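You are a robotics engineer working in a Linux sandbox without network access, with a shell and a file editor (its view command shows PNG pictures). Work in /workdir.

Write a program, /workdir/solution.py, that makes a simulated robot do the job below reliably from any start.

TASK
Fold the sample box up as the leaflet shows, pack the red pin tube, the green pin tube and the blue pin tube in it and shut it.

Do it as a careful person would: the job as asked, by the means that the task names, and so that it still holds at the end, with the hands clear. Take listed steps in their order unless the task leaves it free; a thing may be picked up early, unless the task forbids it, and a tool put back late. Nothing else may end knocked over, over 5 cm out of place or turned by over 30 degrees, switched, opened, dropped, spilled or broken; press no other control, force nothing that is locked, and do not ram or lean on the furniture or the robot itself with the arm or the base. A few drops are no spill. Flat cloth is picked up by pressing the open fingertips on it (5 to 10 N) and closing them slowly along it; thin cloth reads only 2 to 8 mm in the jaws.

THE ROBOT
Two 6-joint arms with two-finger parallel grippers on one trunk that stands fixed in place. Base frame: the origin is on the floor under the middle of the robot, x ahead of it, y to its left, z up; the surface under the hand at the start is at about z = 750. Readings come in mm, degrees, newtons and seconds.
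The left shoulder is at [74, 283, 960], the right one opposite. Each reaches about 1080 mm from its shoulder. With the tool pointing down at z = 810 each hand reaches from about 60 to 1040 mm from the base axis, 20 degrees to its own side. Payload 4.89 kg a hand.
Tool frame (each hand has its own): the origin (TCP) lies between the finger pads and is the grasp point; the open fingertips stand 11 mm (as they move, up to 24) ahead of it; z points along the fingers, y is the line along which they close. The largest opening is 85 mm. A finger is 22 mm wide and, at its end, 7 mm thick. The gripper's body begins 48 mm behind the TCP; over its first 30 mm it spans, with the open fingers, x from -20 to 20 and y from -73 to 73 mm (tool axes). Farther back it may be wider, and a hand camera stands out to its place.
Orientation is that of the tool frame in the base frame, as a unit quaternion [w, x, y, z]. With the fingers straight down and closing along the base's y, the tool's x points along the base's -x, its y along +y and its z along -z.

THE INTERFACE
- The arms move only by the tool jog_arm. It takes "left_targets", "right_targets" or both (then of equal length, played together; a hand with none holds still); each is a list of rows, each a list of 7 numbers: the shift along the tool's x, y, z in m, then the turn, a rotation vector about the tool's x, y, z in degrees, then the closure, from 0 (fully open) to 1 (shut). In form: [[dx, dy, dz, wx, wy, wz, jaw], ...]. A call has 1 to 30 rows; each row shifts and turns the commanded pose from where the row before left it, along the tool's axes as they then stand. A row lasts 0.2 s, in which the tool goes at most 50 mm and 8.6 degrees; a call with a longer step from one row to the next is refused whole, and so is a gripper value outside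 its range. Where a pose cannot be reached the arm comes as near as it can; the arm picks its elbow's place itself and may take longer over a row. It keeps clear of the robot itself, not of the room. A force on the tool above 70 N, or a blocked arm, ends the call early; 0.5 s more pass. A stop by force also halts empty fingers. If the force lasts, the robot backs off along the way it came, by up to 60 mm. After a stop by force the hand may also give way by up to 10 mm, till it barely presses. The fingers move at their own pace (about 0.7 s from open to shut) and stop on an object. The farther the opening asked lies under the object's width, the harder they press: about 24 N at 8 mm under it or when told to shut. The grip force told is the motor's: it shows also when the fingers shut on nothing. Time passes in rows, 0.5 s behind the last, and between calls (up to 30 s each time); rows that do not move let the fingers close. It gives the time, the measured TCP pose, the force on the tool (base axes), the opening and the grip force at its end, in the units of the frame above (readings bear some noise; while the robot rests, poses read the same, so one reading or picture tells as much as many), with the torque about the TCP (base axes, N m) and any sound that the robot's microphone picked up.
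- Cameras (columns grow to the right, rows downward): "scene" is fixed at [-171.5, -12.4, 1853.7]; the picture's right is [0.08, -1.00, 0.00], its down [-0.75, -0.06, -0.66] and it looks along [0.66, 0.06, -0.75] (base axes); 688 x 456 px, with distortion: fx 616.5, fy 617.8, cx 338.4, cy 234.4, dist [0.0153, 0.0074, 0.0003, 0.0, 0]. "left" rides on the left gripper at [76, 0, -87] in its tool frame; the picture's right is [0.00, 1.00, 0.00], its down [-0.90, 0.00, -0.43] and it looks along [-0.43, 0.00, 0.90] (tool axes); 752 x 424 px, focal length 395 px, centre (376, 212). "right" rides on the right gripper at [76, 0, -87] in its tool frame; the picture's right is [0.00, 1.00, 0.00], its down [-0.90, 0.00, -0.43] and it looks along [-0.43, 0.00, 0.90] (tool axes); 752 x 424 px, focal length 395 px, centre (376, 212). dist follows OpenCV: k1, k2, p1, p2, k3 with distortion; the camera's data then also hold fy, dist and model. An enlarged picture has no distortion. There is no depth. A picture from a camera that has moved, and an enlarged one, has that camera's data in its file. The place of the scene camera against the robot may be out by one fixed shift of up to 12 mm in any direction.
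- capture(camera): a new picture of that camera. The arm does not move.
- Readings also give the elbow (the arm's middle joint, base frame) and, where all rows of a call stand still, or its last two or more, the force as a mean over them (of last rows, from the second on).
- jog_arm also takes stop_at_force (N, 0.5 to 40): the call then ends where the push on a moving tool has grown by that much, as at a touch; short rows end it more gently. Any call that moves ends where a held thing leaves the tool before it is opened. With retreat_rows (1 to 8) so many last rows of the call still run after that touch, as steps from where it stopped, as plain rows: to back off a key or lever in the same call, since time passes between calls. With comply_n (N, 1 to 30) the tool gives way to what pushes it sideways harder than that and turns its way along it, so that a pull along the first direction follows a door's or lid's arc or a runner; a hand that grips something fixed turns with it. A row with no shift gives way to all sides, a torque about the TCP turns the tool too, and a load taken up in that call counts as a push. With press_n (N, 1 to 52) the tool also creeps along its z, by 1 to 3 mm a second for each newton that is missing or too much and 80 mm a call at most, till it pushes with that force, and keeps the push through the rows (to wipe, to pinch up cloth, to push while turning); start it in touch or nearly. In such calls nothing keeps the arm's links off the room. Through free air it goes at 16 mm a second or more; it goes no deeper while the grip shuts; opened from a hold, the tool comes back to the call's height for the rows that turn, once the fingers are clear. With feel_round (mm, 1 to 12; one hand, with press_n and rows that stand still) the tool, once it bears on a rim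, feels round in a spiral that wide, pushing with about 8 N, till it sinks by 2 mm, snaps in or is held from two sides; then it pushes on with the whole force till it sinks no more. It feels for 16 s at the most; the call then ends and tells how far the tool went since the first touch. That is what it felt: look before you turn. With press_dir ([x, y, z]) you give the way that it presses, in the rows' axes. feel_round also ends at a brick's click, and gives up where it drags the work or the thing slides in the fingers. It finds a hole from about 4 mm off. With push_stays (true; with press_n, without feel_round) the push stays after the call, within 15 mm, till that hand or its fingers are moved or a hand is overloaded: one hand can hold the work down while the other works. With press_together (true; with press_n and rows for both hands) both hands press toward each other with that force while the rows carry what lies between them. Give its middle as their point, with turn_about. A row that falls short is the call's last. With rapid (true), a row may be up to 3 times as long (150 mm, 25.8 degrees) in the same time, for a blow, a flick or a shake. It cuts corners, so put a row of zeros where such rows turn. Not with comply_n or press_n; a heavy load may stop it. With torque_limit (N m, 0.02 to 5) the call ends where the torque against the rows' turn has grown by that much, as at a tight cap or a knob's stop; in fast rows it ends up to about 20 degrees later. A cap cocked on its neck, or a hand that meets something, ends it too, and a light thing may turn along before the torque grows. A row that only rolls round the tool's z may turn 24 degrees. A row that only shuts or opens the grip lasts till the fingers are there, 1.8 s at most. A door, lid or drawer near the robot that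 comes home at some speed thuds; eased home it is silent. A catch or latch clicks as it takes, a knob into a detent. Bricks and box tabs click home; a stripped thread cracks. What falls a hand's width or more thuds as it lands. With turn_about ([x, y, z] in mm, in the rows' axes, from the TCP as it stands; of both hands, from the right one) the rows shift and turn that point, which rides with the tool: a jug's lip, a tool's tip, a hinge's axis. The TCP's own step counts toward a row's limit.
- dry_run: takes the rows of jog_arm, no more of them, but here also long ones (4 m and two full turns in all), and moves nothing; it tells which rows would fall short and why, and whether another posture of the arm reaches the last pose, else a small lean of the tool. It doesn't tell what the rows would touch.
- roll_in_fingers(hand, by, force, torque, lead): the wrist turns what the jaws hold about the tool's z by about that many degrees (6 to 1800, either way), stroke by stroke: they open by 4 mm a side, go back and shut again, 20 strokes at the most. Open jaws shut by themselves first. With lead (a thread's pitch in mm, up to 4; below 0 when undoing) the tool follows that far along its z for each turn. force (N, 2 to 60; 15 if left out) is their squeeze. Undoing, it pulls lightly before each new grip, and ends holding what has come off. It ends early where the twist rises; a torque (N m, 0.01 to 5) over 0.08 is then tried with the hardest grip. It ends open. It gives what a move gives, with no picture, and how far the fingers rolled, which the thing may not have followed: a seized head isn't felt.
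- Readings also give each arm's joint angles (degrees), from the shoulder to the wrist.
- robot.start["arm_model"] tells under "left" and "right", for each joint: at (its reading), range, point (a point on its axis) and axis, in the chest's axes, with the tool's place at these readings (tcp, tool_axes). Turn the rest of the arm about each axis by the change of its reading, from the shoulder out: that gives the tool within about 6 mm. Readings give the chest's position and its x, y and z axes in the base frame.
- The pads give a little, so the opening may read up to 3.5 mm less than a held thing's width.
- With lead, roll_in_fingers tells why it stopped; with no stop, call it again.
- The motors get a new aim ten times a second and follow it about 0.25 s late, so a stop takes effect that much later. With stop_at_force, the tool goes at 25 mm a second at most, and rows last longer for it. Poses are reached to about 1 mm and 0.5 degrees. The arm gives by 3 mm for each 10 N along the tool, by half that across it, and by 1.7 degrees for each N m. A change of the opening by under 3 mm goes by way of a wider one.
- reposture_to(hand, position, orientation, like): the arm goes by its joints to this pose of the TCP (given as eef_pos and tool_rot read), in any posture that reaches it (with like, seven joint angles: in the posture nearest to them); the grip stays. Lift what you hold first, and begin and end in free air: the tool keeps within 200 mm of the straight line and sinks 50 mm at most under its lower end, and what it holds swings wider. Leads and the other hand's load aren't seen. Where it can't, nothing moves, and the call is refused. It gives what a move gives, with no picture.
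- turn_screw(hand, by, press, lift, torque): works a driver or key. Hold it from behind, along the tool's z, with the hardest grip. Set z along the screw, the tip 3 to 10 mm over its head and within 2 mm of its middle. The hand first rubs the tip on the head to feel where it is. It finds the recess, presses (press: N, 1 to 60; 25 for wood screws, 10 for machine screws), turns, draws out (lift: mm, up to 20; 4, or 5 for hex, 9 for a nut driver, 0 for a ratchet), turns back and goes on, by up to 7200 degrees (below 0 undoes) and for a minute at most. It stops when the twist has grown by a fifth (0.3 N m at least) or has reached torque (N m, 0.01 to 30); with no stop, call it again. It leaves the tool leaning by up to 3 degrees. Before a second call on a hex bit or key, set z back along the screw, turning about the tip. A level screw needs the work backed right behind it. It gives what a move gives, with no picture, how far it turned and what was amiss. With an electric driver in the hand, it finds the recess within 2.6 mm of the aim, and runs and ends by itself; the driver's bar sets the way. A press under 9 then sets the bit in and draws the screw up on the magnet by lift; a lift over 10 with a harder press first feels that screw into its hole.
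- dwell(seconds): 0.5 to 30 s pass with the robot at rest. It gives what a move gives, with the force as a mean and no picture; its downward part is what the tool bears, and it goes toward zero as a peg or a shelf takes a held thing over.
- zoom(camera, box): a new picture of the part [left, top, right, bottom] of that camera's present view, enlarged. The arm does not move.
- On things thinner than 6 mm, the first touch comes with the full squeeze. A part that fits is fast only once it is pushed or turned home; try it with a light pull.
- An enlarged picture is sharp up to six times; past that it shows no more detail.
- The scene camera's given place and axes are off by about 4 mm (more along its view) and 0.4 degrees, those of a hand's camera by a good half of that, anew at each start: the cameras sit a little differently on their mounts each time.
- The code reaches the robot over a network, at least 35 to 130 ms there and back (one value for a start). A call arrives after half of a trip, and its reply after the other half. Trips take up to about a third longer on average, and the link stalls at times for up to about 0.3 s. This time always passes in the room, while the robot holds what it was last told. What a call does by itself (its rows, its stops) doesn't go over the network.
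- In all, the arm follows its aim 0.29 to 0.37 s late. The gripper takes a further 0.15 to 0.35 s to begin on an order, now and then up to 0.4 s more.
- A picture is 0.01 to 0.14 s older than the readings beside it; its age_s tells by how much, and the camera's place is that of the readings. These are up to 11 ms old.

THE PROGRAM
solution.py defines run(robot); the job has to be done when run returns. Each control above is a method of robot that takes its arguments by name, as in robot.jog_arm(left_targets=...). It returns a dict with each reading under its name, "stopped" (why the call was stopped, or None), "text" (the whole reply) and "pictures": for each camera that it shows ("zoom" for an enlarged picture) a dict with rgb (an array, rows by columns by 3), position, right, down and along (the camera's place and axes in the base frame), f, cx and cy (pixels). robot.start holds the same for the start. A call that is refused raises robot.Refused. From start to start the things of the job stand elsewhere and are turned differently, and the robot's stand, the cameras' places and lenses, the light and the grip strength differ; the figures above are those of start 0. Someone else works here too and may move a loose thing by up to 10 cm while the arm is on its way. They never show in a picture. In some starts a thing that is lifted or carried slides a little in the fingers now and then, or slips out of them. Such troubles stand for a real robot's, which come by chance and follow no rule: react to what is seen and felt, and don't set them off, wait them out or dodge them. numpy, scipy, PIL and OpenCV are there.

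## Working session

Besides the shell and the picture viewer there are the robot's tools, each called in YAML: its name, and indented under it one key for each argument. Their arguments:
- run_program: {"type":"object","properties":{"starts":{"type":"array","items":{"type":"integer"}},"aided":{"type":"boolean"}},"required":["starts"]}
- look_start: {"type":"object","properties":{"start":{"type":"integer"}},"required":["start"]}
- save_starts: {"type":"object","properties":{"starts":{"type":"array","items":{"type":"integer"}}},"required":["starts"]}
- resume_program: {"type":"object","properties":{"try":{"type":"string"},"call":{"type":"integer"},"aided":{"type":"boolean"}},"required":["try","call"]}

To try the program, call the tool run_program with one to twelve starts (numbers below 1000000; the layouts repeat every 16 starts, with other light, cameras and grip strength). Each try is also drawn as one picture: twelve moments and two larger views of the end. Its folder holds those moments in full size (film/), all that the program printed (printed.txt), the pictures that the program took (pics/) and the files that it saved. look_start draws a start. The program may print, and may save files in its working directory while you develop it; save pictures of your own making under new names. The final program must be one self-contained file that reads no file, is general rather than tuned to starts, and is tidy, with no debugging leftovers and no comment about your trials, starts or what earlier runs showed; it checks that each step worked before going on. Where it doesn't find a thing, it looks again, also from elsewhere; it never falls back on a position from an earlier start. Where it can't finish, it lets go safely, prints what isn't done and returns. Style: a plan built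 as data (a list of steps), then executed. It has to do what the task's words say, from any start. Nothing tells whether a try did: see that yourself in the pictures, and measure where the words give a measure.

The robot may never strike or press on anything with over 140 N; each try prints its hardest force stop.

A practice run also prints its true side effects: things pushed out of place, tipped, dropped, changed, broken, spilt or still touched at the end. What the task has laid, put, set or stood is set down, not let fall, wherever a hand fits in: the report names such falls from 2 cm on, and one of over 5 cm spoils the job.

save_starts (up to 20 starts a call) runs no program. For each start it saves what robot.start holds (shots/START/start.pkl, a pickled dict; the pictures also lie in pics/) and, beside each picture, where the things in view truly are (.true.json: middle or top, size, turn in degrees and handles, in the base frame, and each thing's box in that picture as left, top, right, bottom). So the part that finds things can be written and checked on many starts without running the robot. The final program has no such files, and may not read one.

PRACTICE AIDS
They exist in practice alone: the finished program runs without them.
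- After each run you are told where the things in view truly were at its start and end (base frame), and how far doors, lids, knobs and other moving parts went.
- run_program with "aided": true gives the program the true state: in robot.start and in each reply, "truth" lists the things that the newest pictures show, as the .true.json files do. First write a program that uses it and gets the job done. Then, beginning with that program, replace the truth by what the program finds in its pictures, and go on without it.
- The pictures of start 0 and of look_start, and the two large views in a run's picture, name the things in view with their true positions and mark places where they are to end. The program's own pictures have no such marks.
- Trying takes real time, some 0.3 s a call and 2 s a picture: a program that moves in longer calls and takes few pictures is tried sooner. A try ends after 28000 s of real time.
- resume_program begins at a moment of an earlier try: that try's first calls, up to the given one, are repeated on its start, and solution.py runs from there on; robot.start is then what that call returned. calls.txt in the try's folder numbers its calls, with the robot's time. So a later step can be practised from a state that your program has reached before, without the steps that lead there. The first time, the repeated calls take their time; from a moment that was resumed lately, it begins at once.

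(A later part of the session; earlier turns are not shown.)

run_program:
  starts: [1012,3200,3201,3202,3203,3205,3206,3207,3208,3209,3210,3214]

```text
start 1012: the program ran to its end; ended at 2106 s after 943 calls; force stops 0; side effects: none; picture: runs/070_start1012/film.png
truly, at the start (base frame, mm): sample box middle [830.0, 74.0, 751.0], turned 42.0 degrees; red pin tube middle [544.0, -13.0, 760.0], turned -76.0 degrees; sample box inside top [829.0, 75.0, 753.0], turned 42.0 degrees; green pin tube middle [695.0, -208.0, 760.0], turned 88.0 degrees; blue pin tube middle [659.0, -96.0, 760.0], turned -127.0 degrees; sample box lid flap middle [688.0, 232.0, 751.0], turned to 0.0 degrees (shut 90.0, open 0.0); sample box lid middle [732.0, 182.0, 751.0], turned to -0.0 degrees (shut 90.0, open 0.0); sample box left lid wing middle [652.0, 113.0, 751.0], turned to 0.0 degrees (shut 90.0, open 0.0); sample box right lid wing middle [809.0, 255.0, 751.0], turned to 0.0 degrees (shut 90.0, open 0.0); sample box back wall middle [779.0, 130.0, 751.0], turned to -0.0 degrees (shut 90.0, open 0.0); sample box left back ear middle [694.0, 52.0, 751.0], turned to 0.0 degrees (shut 90.0, open 0.0); sample box right back ear middle [866.0, 206.0, 751.0], turned to 0.0 degrees (shut 90.0, open 0.0); sample box left side middle [744.0, -4.0, 751.0], turned to 0.0 degrees (shut 90.0, open 0.0); sample box left front ear middle [795.0, -61.0, 751.0], turned to 0.0 degrees (shut 90.0, open 0.0); sample box right side middle [916.0, 151.0, 751.0], turned to 0.0 degrees (shut 90.0, open 0.0); sample box front wall middle [881.0, 17.0, 751.0], turned to -0.0 degrees (shut 90.0, open 0.0)
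truly, at the end (base frame, mm): sample box middle [615.0, -58.0, 751.0], turned -47.0 degrees; red pin tube middle [602.0, -75.0, 763.0], turned -47.0 degrees; sample box inside top [616.0, -56.0, 753.0], turned -47.0 degrees; green pin tube middle [616.0, -61.0, 763.0], turned 133.0 degrees; blue pin tube middle [626.0, -42.0, 763.0], turned -47.0 degrees; sample box wall top middle [576.0, -94.0, 790.0], turned to 83.1 degrees (shut 90.0, open 0.0)
truly, parts that move: sample box lid flap turns from 90 (shut) to 0 (open) degrees: 0 at the start, 0 to 109.6 on the way, 55.8 at the end; sample box lid turns from 90 (shut) to 0 (open) degrees: -0 at the start, -0.1 to 53.4 on the way, 36.1 at the end; sample box left lid wing turns from 90 (shut) to 0 (open) degrees: 0 at the start, 0 to 169.7 on the way, 94.2 at the end; sample box right lid wing turns from 90 (shut) to 0 (open) degrees: 0 at the start, 0 to 169.2 on the way, 93.9 at the end; sample box back wall turns from 90 (shut) to 0 (open) degrees: -0 at the start, -0.2 to 12.8 on the way, 12.8 at the end; sample box left back ear turns from 90 (shut) to 0 (open) degrees: 0 at the start, -16 to 161.6 on the way, 89.5 at the end; sample box right back ear turns from 90 (shut) to 0 (open) degrees: 0 at the start, -10.6 to 169.5 on the way, 94.4 at the end; sample box left side turns from 90 (shut) to 0 (open) degrees: 0 at the start, 0 to 141.5 on the way, 88.4 at the end

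start 3200: the program ran to its end; ended at 2000 s after 874 calls; force stops 0; side effects: none; picture: runs/070_start3200/film.png
truly, at the start (base frame, mm): sample box middle [769.0, 74.0, 751.0], turned -62.0 degrees; red pin tube middle [454.0, -95.0, 760.0], turned 59.0 degrees; sample box inside top [771.0, 75.0, 753.0], turned -62.0 degrees; green pin tube middle [482.0, 82.0, 760.0], turned -156.0 degrees; blue pin tube middle [621.0, -139.0, 760.0], turned -85.0 degrees; sample box inner wall middle [663.0, 17.0, 751.0], turned to 0.0 degrees (shut 90.0, open 0.0); sample box right front ear middle [756.0, -64.0, 751.0], turned to 0.0 degrees (shut 90.0, open 0.0); sample box wall top middle [683.0, 28.0, 751.0], turned to -0.0 degrees (shut 90.0, open 0.0); sample box front wall middle [702.0, 38.0, 751.0], turned to -0.0 degrees (shut 90.0, open 0.0); sample box left front ear middle [647.0, 140.0, 751.0], turned to 0.0 degrees (shut 90.0, open 0.0); sample box right side middle [824.0, -28.0, 751.0], turned to 0.0 degrees (shut 90.0, open 0.0); sample box left side middle [715.0, 176.0, 751.0], turned to 0.0 degrees (shut 90.0, open 0.0); leaflet middle [945.0, -104.0, 883.0], turned -140.0 degrees; sample box left back ear middle [781.0, 211.0, 751.0], turned to 0.0 degrees (shut 90.0, open 0.0); sample box right back ear middle [890.0, 8.0, 751.0], turned to 0.0 degrees (shut 90.0, open 0.0); sample box back wall middle [836.0, 110.0, 751.0], turned to -0.0 degrees (shut 90.0, open 0.0)
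truly, at the end (base frame, mm): sample box middle [592.0, 29.0, 751.0], turned -50.0 degrees; red pin tube middle [576.0, 11.0, 763.0], turned 131.0 degrees; sample box inside top [593.0, 31.0, 753.0], turned -50.0 degrees; green pin tube middle [592.0, 26.0, 763.0], turned 132.0 degrees; blue pin tube middle [608.0, 42.0, 763.0], turned -51.0 degrees; sample box left lid wing middle [625.0, 176.0, 809.0], turned to 94.0 degrees (shut 90.0, open 0.0); sample box left side middle [530.0, 104.0, 771.0], turned to 88.5 degrees (shut 90.0, open 0.0); sample box left back ear middle [584.0, 121.0, 771.0], turned to 90.7 degrees (shut 90.0, open 0.0)
truly, parts that move: sample box inner wall turns from 90 (shut) to 0 (open) degrees: 0 at the start, -0.1 to 123.8 on the way, 94.6 at the end; sample box right front ear turns from 90 (shut) to 0 (open) degrees: 0 at the start, -11.5 to 154.9 on the way, 89.4 at the end; sample box wall top turns from 90 (shut) to 0 (open) degrees: -0 at the start, -0 to 88.6 on the way, 84.2 at the end; sample box front wall turns from 90 (shut) to 0 (open) degrees: -0 at the start, -0.1 to 90.8 on the way, 89.2 at the end; sample box left front ear turns from 90 (shut) to 0 (open) degrees: 0 at the start, -20.9 to 150.2 on the way, 89.4 at the end; sample box right side turns from 90 (shut) to 0 (open) degrees: 0 at the start, 0 to 139.7 on the way, 88.5 at the end; sample box left side turns from 90 (shut) to 0 (open) degrees: 0 at the start, 0 to 143.2 on the way, 88.5 at the end; sample box left back ear turns from 90 (shut) to 0 (open) degrees: 0 at the start, -20.8 to 163.5 on the way, 90.7 at the end

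start 3201: the program ran to its end; ended at 1839 s after 827 calls; force stops 0; side effects: none; picture: runs/070_start3201/film.png
truly, at the start (base frame, mm): sample box middle [801.0, 71.0, 751.0], turned -40.0 degrees; red pin tube middle [547.0, 14.0, 760.0], turned -136.0 degrees; sample box inside top [802.0, 72.0, 753.0], turned -40.0 degrees; green pin tube middle [614.0, -153.0, 760.0], turned 61.0 degrees; blue pin tube middle [589.0, -57.0, 760.0], turned -137.0 degrees; sample box left back ear middle [761.0, 203.0, 751.0], turned to 0.0 degrees (shut 90.0, open 0.0); sample box left side middle [712.0, 146.0, 751.0], turned to 0.0 degrees (shut 90.0, open 0.0); sample box left lid wing middle [817.0, 252.0, 751.0], turned to 0.0 degrees (shut 90.0, open 0.0); sample box left front ear middle [663.0, 87.0, 751.0], turned to 0.0 degrees (shut 90.0, open 0.0); sample box back wall middle [850.0, 128.0, 751.0], turned to -0.0 degrees (shut 90.0, open 0.0); sample box lid middle [895.0, 182.0, 751.0], turned to -0.0 degrees (shut 90.0, open 0.0); sample box front wall middle [751.0, 13.0, 751.0], turned to -0.0 degrees (shut 90.0, open 0.0); sample box lid flap middle [938.0, 232.0, 751.0], turned to 0.0 degrees (shut 90.0, open 0.0); sample box wall top middle [737.0, -4.0, 751.0], turned to -0.0 degrees (shut 90.0, open 0.0); sample box inner wall middle [723.0, -21.0, 751.0], turned to 0.0 degrees (shut 90.0, open 0.0); sample box right back ear middle [937.0, 53.0, 751.0], turned to 0.0 degrees (shut 90.0, open 0.0)
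truly, at the end (base frame, mm): sample box middle [592.0, 58.0, 751.0], turned -46.0 degrees; red pin tube middle [576.0, 41.0, 763.0], turned -46.0 degrees; sample box inside top [593.0, 59.0, 753.0], turned -46.0 degrees; green pin tube middle [589.0, 57.0, 763.0], turned 134.0 degrees; blue pin tube middle [607.0, 73.0, 763.0], turned 135.0 degrees; sample box left lid wing middle [613.0, 205.0, 811.0], turned to 92.9 degrees (shut 90.0, open 0.0); sample box left side middle [524.0, 128.0, 771.0], turned to 88.6 degrees (shut 90.0, open 0.0); sample box left back ear middle [578.0, 149.0, 771.0], turned to 90.9 degrees (shut 90.0, open 0.0); sample box lid flap middle [703.0, 165.0, 854.0], turned to 58.7 degrees (shut 90.0, open 0.0)
truly, parts that move: sample box left back ear turns from 90 (shut) to 0 (open) degrees: 0 at the start, -22 to 164.2 on the way, 90.9 at the end; sample box left side turns from 90 (shut) to 0 (open) degrees: 0 at the start, 0 to 143.7 on the way, 88.6 at the end; sample box left lid wing turns from 90 (shut) to 0 (open) degrees: 0 at the start, 0 to 168.4 on the way, 92.9 at the end; sample box left front ear turns from 90 (shut) to 0 (open) degrees: 0 at the start, -22.1 to 151 on the way, 89.4 at the end; sample box back wall turns from 90 (shut) to 0 (open) degrees: -0 at the start, -0.2 to 14 on the way, 14 at the end; sample box lid turns from 90 (shut) to 0 (open) degrees: -0 at the start, -0.1 to 49.9 on the way, 35.9 at the end; sample box front wall turns from 90 (shut) to 0 (open) degrees: -0 at the start, -0 to 90.8 on the way, 89.2 at the end; sample box lid flap turns from 90 (shut) to 0 (open) degrees: 0 at the start, 0 to 115.5 on the way, 58.7 at the end

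start 3202: the program ran to its end; ended at 1618 s after 793 calls; force stops 0; side effects: none; picture: runs/070_start3202/film.png
truly, at the start (base frame, mm): sample box middle [774.0, 191.0, 751.0], turned -92.0 degrees; red pin tube middle [644.0, -185.0, 760.0], turned -102.0 degrees; sample box inside top [776.0, 191.0, 753.0], turned -92.0 degrees; green pin tube middle [721.0, -77.0, 760.0], turned -87.0 degrees; blue pin tube middle [833.0, -149.0, 760.0], turned 14.0 degrees; sample box inner wall middle [654.0, 195.0, 751.0], turned to 0.0 degrees (shut 90.0, open 0.0); sample box wall top middle [676.0, 194.0, 751.0], turned to -0.0 degrees (shut 90.0, open 0.0); sample box front wall middle [698.0, 194.0, 751.0], turned to -0.0 degrees (shut 90.0, open 0.0); sample box left front ear middle [701.0, 309.0, 751.0], turned to 0.0 degrees (shut 90.0, open 0.0); sample box right front ear middle [693.0, 78.0, 751.0], turned to 0.0 degrees (shut 90.0, open 0.0); sample box left side middle [778.0, 307.0, 751.0], turned to 0.0 degrees (shut 90.0, open 0.0); sample box right side middle [770.0, 76.0, 751.0], turned to 0.0 degrees (shut 90.0, open 0.0); sample box back wall middle [850.0, 189.0, 751.0], turned to -0.0 degrees (shut 90.0, open 0.0); sample box left back ear middle [853.0, 304.0, 751.0], turned to 0.0 degrees (shut 90.0, open 0.0); sample box right back ear middle [845.0, 73.0, 751.0], turned to 0.0 degrees (shut 90.0, open 0.0); sample box lid middle [920.0, 186.0, 751.0], turned to -0.0 degrees (shut 90.0, open 0.0)
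truly, at the end (base frame, mm): sample box middle [699.0, -31.0, 751.0], turned -1.0 degrees; sample box inside top [699.0, -29.0, 753.0], turned -1.0 degrees
truly, parts that move: sample box inner wall turns from 90 (shut) to 0 (open) degrees: 0 at the start, 0 to 124.4 on the way, 96.9 at the end; sample box wall top turns from 90 (shut) to 0 (open) degrees: -0 at the start, -0 to 85.5 on the way, 82 at the end; sample box front wall turns from 90 (shut) to 0 (open) degrees: -0 at the start, -0 to 90.8 on the way, 89.2 at the end; sample box left front ear turns from 90 (shut) to 0 (open) degrees: 0 at the start, -9.5 to 152.3 on the way, 89.5 at the end; sample box right front ear turns from 90 (shut) to 0 (open) degrees: 0 at the start, -17.2 to 156.7 on the way, 89.5 at the end; sample box left side turns from 90 (shut) to 0 (open) degrees: 0 at the start, 0 to 138.7 on the way, 89.4 at the end; sample box right side turns from 90 (shut) to 0 (open) degrees: 0 at the start, 0 to 141.9 on the way, 88.5 at the end; sample box back wall turns from 90 (shut) to 0 (open) degrees: -0 at the start, -0.4 to 90.8 on the way, 87 at the end

start 3203: the program ran to its end; ended at 1587 s after 798 calls; force stops 0; side effects: none; picture: runs/070_start3203/film.png
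truly, at the start (base frame, mm): sample box middle [769.0, 234.0, 751.0], turned 62.0 degrees; red pin tube middle [628.0, -8.0, 760.0], turned 48.0 degrees; sample box inside top [767.0, 235.0, 753.0], turned 62.0 degrees; green pin tube middle [490.0, -59.0, 760.0], turned -59.0 degrees; blue pin tube middle [438.0, 95.0, 760.0], turned -150.0 degrees; sample box lid flap middle [582.0, 335.0, 751.0], turned to -0.0 degrees (shut 90.0, open 0.0); sample box lid middle [640.0, 304.0, 751.0], turned to -0.0 degrees (shut 90.0, open 0.0); sample box left lid wing middle [588.0, 212.0, 751.0], turned to 0.0 degrees (shut 90.0, open 0.0); sample box right lid wing middle [689.0, 398.0, 751.0], turned to 0.0 degrees (shut 90.0, open 0.0); leaflet middle [827.0, -80.0, 883.0], turned -139.0 degrees; sample box back wall middle [702.0, 270.0, 751.0], turned to -0.0 degrees (shut 90.0, open 0.0); sample box left back ear middle [648.0, 168.0, 751.0], turned to 0.0 degrees (shut 90.0, open 0.0); sample box right back ear middle [758.0, 371.0, 751.0], turned to 0.0 degrees (shut 90.0, open 0.0); sample box left side middle [714.0, 132.0, 751.0], turned to 0.0 degrees (shut 90.0, open 0.0); sample box left front ear middle [781.0, 96.0, 751.0], turned to 0.0 degrees (shut 90.0, open 0.0); sample box right side middle [824.0, 335.0, 751.0], turned to 0.0 degrees (shut 90.0, open 0.0)
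truly, at the end (base frame, mm): sample box middle [548.0, 111.0, 751.0], turned -48.0 degrees; sample box inside top [549.0, 112.0, 753.0], turned -48.0 degrees; sample box left lid wing middle [490.0, 181.0, 774.0], turned to 95.1 degrees (shut 90.0, open 0.0); sample box left side middle [483.0, 183.0, 771.0], turned to 89.3 degrees (shut 90.0, open 0.0); sample box lid middle [553.0, 115.0, 788.0], turned to 93.4 degrees (shut 90.0, open 0.0); sample box back wall middle [591.0, 149.0, 771.0], turned to 88.6 degrees (shut 90.0, open 0.0); sample box wall top middle [509.0, 75.0, 790.0], turned to 84.6 degrees (shut 90.0, open 0.0)
truly, parts that move: sample box lid flap turns from 90 (shut) to 0 (open) degrees: -0 at the start, -0 to 113.8 on the way, 86.4 at the end; sample box lid turns from 90 (shut) to 0 (open) degrees: -0 at the start, -0.1 to 93.4 on the way, 93.4 at the end; sample box left lid wing turns from 90 (shut) to 0 (open) degrees: 0 at the start, 0 to 170.6 on the way, 95.1 at the end; sample box right lid wing turns from 90 (shut) to 0 (open) degrees: 0 at the start, 0 to 169.7 on the way, 93.9 at the end; sample box back wall turns from 90 (shut) to 0 (open) degrees: -0 at the start, -0.1 to 90.8 on the way, 88.6 at the end; sample box left back ear turns from 90 (shut) to 0 (open) degrees: 0 at the start, -21.1 to 168.7 on the way, 91 at the end; sample box right back ear turns from 90 (shut) to 0 (open) degrees: 0 at the start, -24.6 to 163.4 on the way, 89.4 at the end; sample box left side turns from 90 (shut) to 0 (open) degrees: 0 at the start, 0 to 143.3 on the way, 89.3 at the end

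start 3205: the program ran to its end; ended at 1518 s after 711 calls; force stops 0; side effects: none; picture: runs/070_start3205/film.png
truly, at the start (base frame, mm): sample box middle [696.0, 151.0, 751.0], turned -46.0 degrees; red pin tube middle [465.0, 55.0, 760.0], turned -128.0 degrees; sample box inside top [698.0, 152.0, 753.0], turned -46.0 degrees; green pin tube middle [546.0, -125.0, 760.0], turned 149.0 degrees; blue pin tube middle [572.0, -50.0, 760.0], turned -54.0 degrees; sample box left back ear middle [671.0, 286.0, 751.0], turned to 0.0 degrees (shut 90.0, open 0.0); sample box left side middle [616.0, 234.0, 751.0], turned to 0.0 degrees (shut 90.0, open 0.0); sample box left lid wing middle [731.0, 330.0, 751.0], turned to 0.0 degrees (shut 90.0, open 0.0); sample box left front ear middle [561.0, 181.0, 751.0], turned to 0.0 degrees (shut 90.0, open 0.0); sample box back wall middle [751.0, 203.0, 751.0], turned to -0.0 degrees (shut 90.0, open 0.0); sample box lid middle [802.0, 252.0, 751.0], turned to -0.0 degrees (shut 90.0, open 0.0); leaflet middle [906.0, -77.0, 883.0], turned -134.0 degrees; sample box front wall middle [642.0, 98.0, 751.0], turned to -0.0 degrees (shut 90.0, open 0.0); sample box wall top middle [625.0, 83.0, 751.0], turned to -0.0 degrees (shut 90.0, open 0.0); sample box inner wall middle [610.0, 68.0, 751.0], turned to 0.0 degrees (shut 90.0, open 0.0); sample box lid flap middle [850.0, 297.0, 751.0], turned to 0.0 degrees (shut 90.0, open 0.0)
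truly, at the end (base frame, mm): sample box inside top [567.0, 80.0, 753.0], turned -45.0 degrees; sample box left lid wing middle [504.0, 147.0, 774.0], turned to 93.0 degrees (shut 90.0, open 0.0); sample box left side middle [497.0, 147.0, 771.0], turned to 89.4 degrees (shut 90.0, open 0.0)
truly, parts that move: sample box left back ear turns from 90 (shut) to 0 (open) degrees: 0 at the start, -17.3 to 166.8 on the way, 89.2 at the end; sample box left side turns from 90 (shut) to 0 (open) degrees: 0 at the start, 0 to 141.9 on the way, 89.4 at the end; sample box left lid wing turns from 90 (shut) to 0 (open) degrees: 0 at the start, 0 to 168.2 on the way, 93 at the end; sample box left front ear turns from 90 (shut) to 0 (open) degrees: 0 at the start, -17.3 to 152.6 on the way, 89.5 at the end; sample box back wall turns from 90 (shut) to 0 (open) degrees: -0 at the start, -0.2 to 90.8 on the way, 86.8 at the end; sample box lid turns from 90 (shut) to 0 (open) degrees: -0 at the start, -0.1 to 94.8 on the way, 94.8 at the end; sample box front wall turns from 90 (shut) to 0 (open) degrees: -0 at the start, -0 to 90.8 on the way, 89.2 at the end; sample box wall top turns from 90 (shut) to 0 (open) degrees: -0 at the start, -0.6 to 88.1 on the way, 84.7 at the end

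start 3206: the program ran to its end; ended at 1835 s after 818 calls; force stops 0; side effects: none; picture: runs/070_start3206/film.png
truly, at the start (base frame, mm): sample box middle [774.0, 155.0, 751.0], turned -142.0 degrees; red pin tube middle [482.0, -51.0, 760.0], turned 75.0 degrees; sample box inside top [775.0, 154.0, 753.0], turned -142.0 degrees; green pin tube middle [610.0, -60.0, 760.0], turned -143.0 degrees; blue pin tube middle [736.0, -171.0, 760.0], turned -150.0 degrees; sample box right front ear middle [636.0, 146.0, 751.0], turned to 0.0 degrees (shut 90.0, open 0.0); sample box inner wall middle [701.0, 250.0, 751.0], turned to 0.0 degrees (shut 90.0, open 0.0); sample box right side middle [682.0, 85.0, 751.0], turned to 0.0 degrees (shut 90.0, open 0.0); sample box wall top middle [714.0, 233.0, 751.0], turned to -0.0 degrees (shut 90.0, open 0.0); sample box front wall middle [728.0, 215.0, 751.0], turned to -0.0 degrees (shut 90.0, open 0.0); sample box right lid wing middle [781.0, -27.0, 751.0], turned to 0.0 degrees (shut 90.0, open 0.0); sample box right back ear middle [728.0, 25.0, 751.0], turned to 0.0 degrees (shut 90.0, open 0.0); leaflet middle [1028.0, -109.0, 883.0], turned -135.0 degrees; sample box lid flap middle [904.0, -13.0, 751.0], turned to 0.0 degrees (shut 90.0, open 0.0); sample box back wall middle [820.0, 95.0, 751.0], turned to -0.0 degrees (shut 90.0, open 0.0); sample box lid middle [863.0, 39.0, 751.0], turned to -0.0 degrees (shut 90.0, open 0.0)
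truly, at the end (base frame, mm): sample box middle [612.0, -31.0, 751.0], turned -45.0 degrees; red pin tube middle [596.0, -48.0, 763.0], turned 138.0 degrees; sample box inside top [614.0, -30.0, 753.0], turned -45.0 degrees; green pin tube middle [611.0, -34.0, 763.0], turned 138.0 degrees; blue pin tube middle [630.0, -15.0, 763.0], turned -44.0 degrees; sample box left lid wing middle [628.0, 114.0, 815.0], turned to 94.6 degrees (shut 90.0, open 0.0)
truly, parts that move: sample box right front ear turns from 90 (shut) to 0 (open) degrees: 0 at the start, -20.1 to 153.1 on the way, 89.4 at the end; sample box inner wall turns from 90 (shut) to 0 (open) degrees: 0 at the start, 0 to 127.5 on the way, 96 at the end; sample box right side turns from 90 (shut) to 0 (open) degrees: 0 at the start, 0 to 142.9 on the way, 88.5 at the end; sample box wall top turns from 90 (shut) to 0 (open) degrees: -0 at the start, -0 to 86.2 on the way, 82.8 at the end; sample box front wall turns from 90 (shut) to 0 (open) degrees: -0 at the start, -0 to 90.8 on the way, 89.2 at the end; sample box right lid wing turns from 90 (shut) to 0 (open) degrees: 0 at the start, 0 to 169.9 on the way, 94.7 at the end; sample box right back ear turns from 90 (shut) to 0 (open) degrees: 0 at the start, -20.1 to 164.2 on the way, 91.3 at the end; sample box lid flap turns from 90 (shut) to 0 (open) degrees: 0 at the start, 0 to 114.1 on the way, 57.4 at the end

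start 3207: the program ran to its end; ended at 1731 s after 801 calls; force stops 0; side effects: none; picture: runs/070_start3207/film.png
truly, at the start (base frame, mm): sample box middle [779.0, 189.0, 751.0], turned -141.0 degrees; red pin tube middle [476.0, 39.0, 760.0], turned -165.0 degrees; sample box inside top [780.0, 188.0, 753.0], turned -141.0 degrees; green pin tube middle [583.0, -50.0, 760.0], turned 16.0 degrees; blue pin tube middle [650.0, -162.0, 760.0], turned -142.0 degrees; sample box inner wall middle [704.0, 283.0, 751.0], turned to 0.0 degrees (shut 90.0, open 0.0); sample box wall top middle [718.0, 266.0, 751.0], turned to -0.0 degrees (shut 90.0, open 0.0); sample box right front ear middle [641.0, 177.0, 751.0], turned to 0.0 degrees (shut 90.0, open 0.0); sample box front wall middle [732.0, 249.0, 751.0], turned to -0.0 degrees (shut 90.0, open 0.0); sample box left front ear middle [821.0, 321.0, 751.0], turned to 0.0 degrees (shut 90.0, open 0.0); sample box right side middle [689.0, 117.0, 751.0], turned to 0.0 degrees (shut 90.0, open 0.0); sample box right back ear middle [736.0, 59.0, 751.0], turned to 0.0 degrees (shut 90.0, open 0.0); sample box right lid wing middle [790.0, 7.0, 751.0], turned to 0.0 degrees (shut 90.0, open 0.0); sample box left side middle [870.0, 262.0, 751.0], turned to 0.0 degrees (shut 90.0, open 0.0); sample box back wall middle [827.0, 130.0, 751.0], turned to -0.0 degrees (shut 90.0, open 0.0); sample box left back ear middle [916.0, 203.0, 751.0], turned to 0.0 degrees (shut 90.0, open 0.0)
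truly, at the end (base frame, mm): sample box middle [591.0, 51.0, 751.0], turned -45.0 degrees; sample box inside top [592.0, 52.0, 753.0], turned -45.0 degrees; sample box left lid wing middle [530.0, 118.0, 777.0], turned to 94.8 degrees (shut 90.0, open 0.0); sample box left side middle [522.0, 119.0, 771.0], turned to 89.1 degrees (shut 90.0, open 0.0)
truly, parts that move: sample box inner wall turns from 90 (shut) to 0 (open) degrees: 0 at the start, 0 to 121.8 on the way, 94.1 at the end; sample box wall top turns from 90 (shut) to 0 (open) degrees: -0 at the start, -0 to 87.1 on the way, 84.8 at the end; sample box right front ear turns from 90 (shut) to 0 (open) degrees: 0 at the start, -27.9 to 152.1 on the way, 89.5 at the end; sample box front wall turns from 90 (shut) to 0 (open) degrees: -0 at the start, -0 to 90.7 on the way, 89.2 at the end; sample box left front ear turns from 90 (shut) to 0 (open) degrees: 0 at the start, -18.7 to 154.6 on the way, 89.5 at the end; sample box right side turns from 90 (shut) to 0 (open) degrees: 0 at the start, 0 to 146.2 on the way, 89.1 at the end; sample box right back ear turns from 90 (shut) to 0 (open) degrees: 0 at the start, -27.9 to 164 on the way, 89.2 at the end; sample box right lid wing turns from 90 (shut) to 0 (open) degrees: 0 at the start, 0 to 169.2 on the way, 94.1 at the end

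start 3208: the program ran to its end; ended at 2143 s after 937 calls; force stops 0; side effects: none; picture: runs/070_start3208/film.png
truly, at the start (base frame, mm): sample box middle [818.0, 150.0, 751.0], turned -17.0 degrees; red pin tube middle [557.0, 3.0, 760.0], turned 155.0 degrees; sample box inside top [818.0, 151.0, 753.0], turned -17.0 degrees; green pin tube middle [687.0, 31.0, 760.0], turned -43.0 degrees; blue pin tube middle [717.0, -152.0, 760.0], turned -29.0 degrees; sample box left side middle [707.0, 184.0, 751.0], turned to 0.0 degrees (shut 90.0, open 0.0); sample box left back ear middle [730.0, 256.0, 751.0], turned to 0.0 degrees (shut 90.0, open 0.0); sample box left front ear middle [685.0, 111.0, 751.0], turned to 0.0 degrees (shut 90.0, open 0.0); sample box left lid wing middle [761.0, 323.0, 751.0], turned to 0.0 degrees (shut 90.0, open 0.0); sample box back wall middle [840.0, 222.0, 751.0], turned to -0.0 degrees (shut 90.0, open 0.0); sample box front wall middle [795.0, 77.0, 751.0], turned to -0.0 degrees (shut 90.0, open 0.0); sample box lid middle [861.0, 289.0, 751.0], turned to -0.0 degrees (shut 90.0, open 0.0); sample box wall top middle [789.0, 56.0, 751.0], turned to -0.0 degrees (shut 90.0, open 0.0); sample box inner wall middle [782.0, 35.0, 751.0], turned to 0.0 degrees (shut 90.0, open 0.0); sample box lid flap middle [881.0, 353.0, 751.0], turned to 0.0 degrees (shut 90.0, open 0.0); sample box right side middle [928.0, 115.0, 751.0], turned to 0.0 degrees (shut 90.0, open 0.0)
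truly, at the end (base frame, mm): sample box middle [537.0, -87.0, 751.0], turned -46.0 degrees; red pin tube middle [513.0, -114.0, 763.0], turned 133.0 degrees; sample box inside top [539.0, -85.0, 753.0], turned -46.0 degrees; green pin tube middle [526.0, -99.0, 763.0], turned -47.0 degrees; blue pin tube middle [542.0, -87.0, 763.0], turned -47.0 degrees; sample box wall top middle [499.0, -123.0, 790.0], turned to 78.7 degrees (shut 90.0, open 0.0); sample box front wall middle [496.0, -126.0, 771.0], turned to 89.3 degrees (shut 90.0, open 0.0); sample box inner wall middle [501.0, -121.0, 772.0], turned to 100.1 degrees (shut 90.0, open 0.0); sample box lid flap middle [567.0, -58.0, 871.0], turned to 57.7 degrees (shut 90.0, open 0.0); sample box right side middle [604.0, -157.0, 771.0], turned to 88.0 degrees (shut 90.0, open 0.0); sample box right lid wing middle [643.0, -112.0, 817.0], turned to 95.0 degrees (shut 90.0, open 0.0)
truly, parts that move: sample box left side turns from 90 (shut) to 0 (open) degrees: 0 at the start, 0 to 143.3 on the way, 89.4 at the end; sample box left back ear turns from 90 (shut) to 0 (open) degrees: 0 at the start, -21.1 to 169 on the way, 154.7 at the end; sample box left front ear turns from 90 (shut) to 0 (open) degrees: 0 at the start, -21.1 to 153.3 on the way, 89.5 at the end; sample box left lid wing turns from 90 (shut) to 0 (open) degrees: 0 at the start, 0 to 170.5 on the way, 95.7 at the end; sample box back wall turns from 90 (shut) to 0 (open) degrees: -0 at the start, -0.2 to 54.1 on the way, 30 at the end; sample box front wall turns from 90 (shut) to 0 (open) degrees: -0 at the start, -0.1 to 90.8 on the way, 89.3 at the end; sample box lid turns from 90 (shut) to 0 (open) degrees: -0 at the start, -0.2 to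 131.2 on the way, 79.1 at the end; sample box wall top turns from 90 (shut) to 0 (open) degrees: -0 at the start, -0 to 87.3 on the way, 78.7 at the end

start 3209: the program ran to its end; ended at 1713 s after 795 calls; force stops 0; side effects: none; picture: runs/070_start3209/film.png
truly, at the start (base frame, mm): sample box middle [759.0, 125.0, 751.0], turned -41.0 degrees; red pin tube middle [641.0, -198.0, 760.0], turned 42.0 degrees; sample box inside top [760.0, 126.0, 753.0], turned -41.0 degrees; green pin tube middle [420.0, 26.0, 760.0], turned -129.0 degrees; blue pin tube middle [544.0, -150.0, 760.0], turned -153.0 degrees; sample box left front ear middle [622.0, 141.0, 751.0], turned to 0.0 degrees (shut 90.0, open 0.0); sample box inner wall middle [681.0, 33.0, 751.0], turned to 0.0 degrees (shut 90.0, open 0.0); sample box left side middle [671.0, 200.0, 751.0], turned to 0.0 degrees (shut 90.0, open 0.0); sample box wall top middle [696.0, 50.0, 751.0], turned to -0.0 degrees (shut 90.0, open 0.0); sample box left back ear middle [720.0, 257.0, 751.0], turned to 0.0 degrees (shut 90.0, open 0.0); sample box front wall middle [710.0, 67.0, 751.0], turned to -0.0 degrees (shut 90.0, open 0.0); sample box right front ear middle [797.0, -9.0, 751.0], turned to 0.0 degrees (shut 90.0, open 0.0); sample box left lid wing middle [776.0, 306.0, 751.0], turned to 0.0 degrees (shut 90.0, open 0.0); sample box back wall middle [809.0, 182.0, 751.0], turned to -0.0 degrees (shut 90.0, open 0.0)
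truly, at the end (base frame, mm): sample box middle [588.0, 9.0, 751.0], turned -48.0 degrees; sample box inside top [589.0, 10.0, 753.0], turned -48.0 degrees
truly, parts that move: sample box left front ear turns from 90 (shut) to 0 (open) degrees: 0 at the start, -22.2 to 152.4 on the way, 89.5 at the end; sample box inner wall turns from 90 (shut) to 0 (open) degrees: 0 at the start, 0 to 131 on the way, 94.5 at the end; sample box left side turns from 90 (shut) to 0 (open) degrees: 0 at the start, 0 to 143.7 on the way, 89.4 at the end; sample box wall top turns from 90 (shut) to 0 (open) degrees: -0 at the start, -0 to 88.8 on the way, 84.4 at the end; sample box left back ear turns from 90 (shut) to 0 (open) degrees: 0 at the start, -22.2 to 165 on the way, 89.3 at the end; sample box front wall turns from 90 (shut) to 0 (open) degrees: -0 at the start, -0 to 90.7 on the way, 89.2 at the end; sample box right front ear turns from 90 (shut) to 0 (open) degrees: 0 at the start, -13 to 153.7 on the way, 89.5 at the end; sample box left lid wing turns from 90 (shut) to 0 (open) degrees: 0 at the start, 0 to 170.2 on the way, 94.6 at the end

start 3210: the program ran to its end; ended at 1680 s after 808 calls; force stops 0; side effects: none; picture: runs/070_start3210/film.png
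truly, at the start (base frame, mm): sample box middle [832.0, 193.0, 751.0], turned 125.0 degrees; red pin tube middle [439.0, -55.0, 760.0], turned -96.0 degrees; sample box inside top [831.0, 192.0, 753.0], turned 125.0 degrees; green pin tube middle [563.0, -91.0, 760.0], turned 65.0 degrees; blue pin tube middle [686.0, -136.0, 760.0], turned 73.0 degrees; leaflet middle [877.0, -191.0, 883.0], turned -134.0 degrees; sample box right back ear middle [704.0, 243.0, 751.0], turned to 0.0 degrees (shut 90.0, open 0.0); sample box right side middle [765.0, 287.0, 751.0], turned to 0.0 degrees (shut 90.0, open 0.0); sample box right lid wing middle [650.0, 193.0, 751.0], turned to 0.0 degrees (shut 90.0, open 0.0); sample box right front ear middle [828.0, 331.0, 751.0], turned to 0.0 degrees (shut 90.0, open 0.0); sample box back wall middle [771.0, 149.0, 751.0], turned to -0.0 degrees (shut 90.0, open 0.0); sample box lid middle [713.0, 108.0, 751.0], turned to -0.0 degrees (shut 90.0, open 0.0); sample box front wall middle [894.0, 237.0, 751.0], turned to -0.0 degrees (shut 90.0, open 0.0); sample box wall top middle [912.0, 250.0, 751.0], turned to -0.0 degrees (shut 90.0, open 0.0); sample box inner wall middle [930.0, 262.0, 751.0], turned to 0.0 degrees (shut 90.0, open 0.0); sample box lid flap middle [659.0, 70.0, 751.0], turned to 0.0 degrees (shut 90.0, open 0.0)
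truly, at the end (base frame, mm): sample box middle [592.0, 55.0, 751.0], turned -44.0 degrees; sample box inside top [594.0, 56.0, 753.0], turned -44.0 degrees; sample box left lid wing middle [530.0, 122.0, 773.0], turned to 93.5 degrees (shut 90.0, open 0.0); sample box left side middle [523.0, 122.0, 771.0], turned to 90.5 degrees (shut 90.0, open 0.0)
truly, parts that move: sample box right back ear turns from 90 (shut) to 0 (open) degrees: 0 at the start, -21.2 to 164.6 on the way, 89.3 at the end; sample box right side turns from 90 (shut) to 0 (open) degrees: 0 at the start, 0 to 143.4 on the way, 90.3 at the end; sample box right lid wing turns from 90 (shut) to 0 (open) degrees: 0 at the start, 0 to 166.4 on the way, 91.6 at the end; sample box right front ear turns from 90 (shut) to 0 (open) degrees: 0 at the start, -21.3 to 151.7 on the way, 89.5 at the end; sample box back wall turns from 90 (shut) to 0 (open) degrees: -0 at the start, -0.1 to 90.7 on the way, 86.9 at the end; sample box lid turns from 90 (shut) to 0 (open) degrees: -0 at the start, -0.2 to 95.7 on the way, 95.7 at the end; sample box front wall turns from 90 (shut) to 0 (open) degrees: -0 at the start, -0 to 90.8 on the way, 89.2 at the end; sample box wall top turns from 90 (shut) to 0 (open) degrees: -0 at the start, -0.3 to 87.8 on the way, 84.6 at the end

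start 3214: the program ran to its end; ended at 1584 s after 805 calls; force stops 0; side effects: none; picture: runs/070_start3214/film.png
truly, at the start (base frame, mm): sample box middle [718.0, 144.0, 751.0], turned -77.0 degrees; red pin tube middle [709.0, -174.0, 760.0], turned -52.0 degrees; sample box inside top [720.0, 144.0, 753.0], turned -77.0 degrees; green pin tube middle [752.0, -27.0, 760.0], turned 179.0 degrees; blue pin tube middle [904.0, -99.0, 760.0], turned -122.0 degrees; sample box left front ear middle [617.0, 239.0, 751.0], turned to 0.0 degrees (shut 90.0, open 0.0); sample box inner wall middle [601.0, 116.0, 751.0], turned to -0.0 degrees (shut 90.0, open 0.0); sample box wall top middle [623.0, 121.0, 751.0], turned to -0.0 degrees (shut 90.0, open 0.0); sample box left side middle [692.0, 256.0, 751.0], turned to 0.0 degrees (shut 90.0, open 0.0); sample box front wall middle [645.0, 126.0, 751.0], turned to -0.0 degrees (shut 90.0, open 0.0); sample box left back ear middle [765.0, 273.0, 751.0], turned to 0.0 degrees (shut 90.0, open 0.0); sample box back wall middle [792.0, 161.0, 751.0], turned to -0.0 degrees (shut 90.0, open 0.0); sample box right front ear middle [670.0, 14.0, 751.0], turned to 0.0 degrees (shut 90.0, open 0.0); sample box right side middle [745.0, 31.0, 751.0], turned to 0.0 degrees (shut 90.0, open 0.0); sample box left lid wing middle [839.0, 281.0, 751.0], turned to 0.0 degrees (shut 90.0, open 0.0); sample box lid middle [861.0, 177.0, 751.0], turned to -0.0 degrees (shut 90.0, open 0.0)
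truly, at the end (base frame, mm): sample box middle [682.0, -31.0, 751.0], turned 2.0 degrees; sample box inside top [682.0, -30.0, 753.0], turned 2.0 degrees
truly, parts that move: sample box left front ear turns from 90 (shut) to 0 (open) degrees: 0 at the start, -25.8 to 152.7 on the way, 89.5 at the end; sample box inner wall turns from 90 (shut) to 0 (open) degrees: -0 at the start, -0 to 123.9 on the way, 95.7 at the end; sample box wall top turns from 90 (shut) to 0 (open) degrees: -0 at the start, -0 to 87.8 on the way, 83.1 at the end; sample box left side turns from 90 (shut) to 0 (open) degrees: 0 at the start, 0 to 145.1 on the way, 89.4 at the end; sample box front wall turns from 90 (shut) to 0 (open) degrees: -0 at the start, -0 to 90.7 on the way, 89.2 at the end; sample box left back ear turns from 90 (shut) to 0 (open) degrees: 0 at the start, -25.8 to 166.6 on the way, 89.2 at the end; sample box back wall turns from 90 (shut) to 0 (open) degrees: -0 at the start, -0.2 to 90.7 on the way, 86.8 at the end; sample box right front ear turns from 90 (shut) to 0 (open) degrees: 0 at the start, -19.8 to 154 on the way, 89.5 at the end
```

```bash
cd /workdir/dev; ./sm '070*'; python3 mg.py '070*'
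```

```text
070_start1012 t2074 FAIL at raise the back wall and the li [117 bring tray within reac x2] [760 raise back wall and li x4]
070_start3200 t1971 FAIL at raise the back wall and the li [93 bring tray within reac x2] [708 raise back wall and li x4]
070_start3201 t1818 FAIL at raise the back wall and the li [82 bring tray within reac x2] [716 raise back wall and li x4]
070_start3202 t1609 ok [97 bring tray within reac x2]
070_start3203 t1579 ok [82 bring tray within reac x2]
070_start3205 t1510 ok 
070_start3206 t1811 FAIL at raise the back wall and the li [97 bring tray within reac x2] [724 raise back wall and li x4]
070_start3207 t1720 ok [91 bring tray within reac x2]
070_start3208 t2119 FAIL at shut the lid with its wings an [95 bring tray within reac x2] [767 shut lid with its wing x6 unrec2]
070_start3209 t1703 ok [675 flap x2]
070_start3210 t1672 ok [92 bring tray within reac x2]
070_start3214 t1575 ok [94 bring tray within reac x2]
('fold up the first side', 'LS') 84 84 84 86 86 86 86 86 86 87 87
('fold up the second side', 'LS') 84 84 84 86 86 86 86 86 86 87 87 87
('fold up the second side', 'RS') 84 86 86 86 86 86 86 86 86 86 88 90
('fold in the right front ear', 'RFE') 82 82 82 84 84 84 84 84 86 86 86 86
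('fold in the right back ear', 'RBE') 90 92 92 92 94 94 94 94 94 95 96 96
('fold in the left front ear', 'LFE') 82 82 84 84 84 84 86 86 86 86 86 86
('fold in the left back ear', 'LBE') 88 90 90 90 90 92 92 92 92 92 94 96
('straighten the left side', 'LS') 85 85 86 86 86 86 86 86 87 88 88 90
('straighten the right side', 'RS') 84 84 84 86 86 86 86 88 88 88 88 90
('stand the front', 'FW') 42 42 42 42 42 42 44 45 45 45 46 47
('roll the', 'FW+WT+IW') 265 265 266 266 266 266 267 267 267 267 268 268
('push in the right back ear', 'RBE') 92 92 94 94 94 94 94 94 96 96 96 98
('push in the left back ear', 'LBE') 89 90 90 90 90 90 92 92 92 94 94 96
('fold up the left wing', 'LW') 92 92 94 94 94 95 95 95 95 95 96 96
('fold up the right wing', 'RW') 92 95 95 96 96 96 98 98 98 98 98 100
('fold up the flap', 'F') 54 54 56 56 57 58 58 60 60 60 61 62
('raise the', 'BW') 6 6 8 9 9 10 10 10 10 12 12 12 15 15 16 16 27 27 33 33 38 39 42 44
('raise the', 'BW+L') 45 46 46 46 47 47 48 48 48 49 49 50 51 52 53 53 63 63 65 67 67 67 69 71
('raise the', 'F') 47 49 50 50 52 54 54 54 56 56 56 56 56 56 56 57 60 60 60 61 61 61 61 62
('shut the', 'BW+L') 99 108 108 117 179 182 182 182 183 183 184
('fold up the first side', 'RS') 86
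```

```bash
cd /workdir/dev; ls; ./sm '070*'; ./l 070_start3201 "raise the"
```

```text
a.py
a.txt
b.txt
boxm.py
c1.py
c2.py
c3.py
c4.py
c5.py
c6.py
cam.py
data.py
e1.py
e10.py
e11.py
e12.py
e13.py
e14.py
e15.py
e2.py
e3.py
e4.py
e5.py
e6.py
e7.py
e8.py
e9.py
ed.py
f
fake.py
final_a.py
final_b.py
fk
g1.py
g2.py
g3.py
g4.py
g5.py
g6.py
g7.py
g8.py
kin.py
l
lay.py
leaflets.pkl
lf.py
lib0.py
mg.py
mk
s
sc0.png
sc1.png
sc2.png
sc3.png
show.py
sm
top.py
tr.py
un.py
v.png
v1.py
v10.py
v2.py
v3.py
v4.py
v5.py
v6.py
v7.py
v8.py
v9.py
w.png
x1.py
x2.py
x3.py
x4.py
x5.py
x6.py
070_start1012 t2074 FAIL at raise the back wall and the li [117 bring tray within reac x2] [760 raise back wall and li x4]
070_start3200 t1971 FAIL at raise the back wall and the li [93 bring tray within reac x2] [708 raise back wall and li x4]
070_start3201 t1818 FAIL at raise the back wall and the li [82 bring tray within reac x2] [716 raise back wall and li x4]
070_start3202 t1609 ok [97 bring tray within reac x2]
070_start3203 t1579 ok [82 bring tray within reac x2]
070_start3205 t1510 ok 
070_start3206 t1811 FAIL at raise the back wall and the li [97 bring tray within reac x2] [724 raise back wall and li x4]
070_start3207 t1720 ok [91 bring tray within reac x2]
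070_start3208 t2119 FAIL at shut the lid with its wings an [95 bring tray within reac x2] [767 shut lid with its wing x6 unrec2]
070_start3209 t1703 ok [675 flap x2]
070_start3210 t1672 ok [92 bring tray within reac x2]
070_start3214 t1575 ok [94 bring tray within reac x2]

## 716 raise the back wall and the lid
 cast 36 left [-0 -53 44] lean -100 40
 look 737 t1534 [592 55.7 -45.9] FW93 WT76 IW98 BW10 L36 F62 RS92 RFE82 RBE94 RW92 LS90 LFE84 LBE89 LW95 cpu14.8
 cast 36 left [-0 -53 44] lean -100 40
 look 781 t1668 [592.2 55.9 -45.9] FW93 WT76 IW98 BW12 L36 F61 RS90 RFE82 RBE93 RW92 LS88 LFE84 LBE89 LW92 cpu22.3
 cast 36 left [0 -53 44] lean -100 40
 look 802 t1746 [592.2 56 -45.9] FW93 WT76 IW98 BW12 L36 F61 RS90 RFE82 RBE93 RW90 LS88 LFE84 LBE89 LW94 cpu16.4
 cast 36 left [-0 -53 44] lean -100 40
 look 823 t1818 [592.6 56.3 -45.9] FW93 WT76 IW98 BW12 L38 F60 RS90 RFE82 RBE93 RW92 LS88 LFE84 LBE89 LW93 cpu13.0
```

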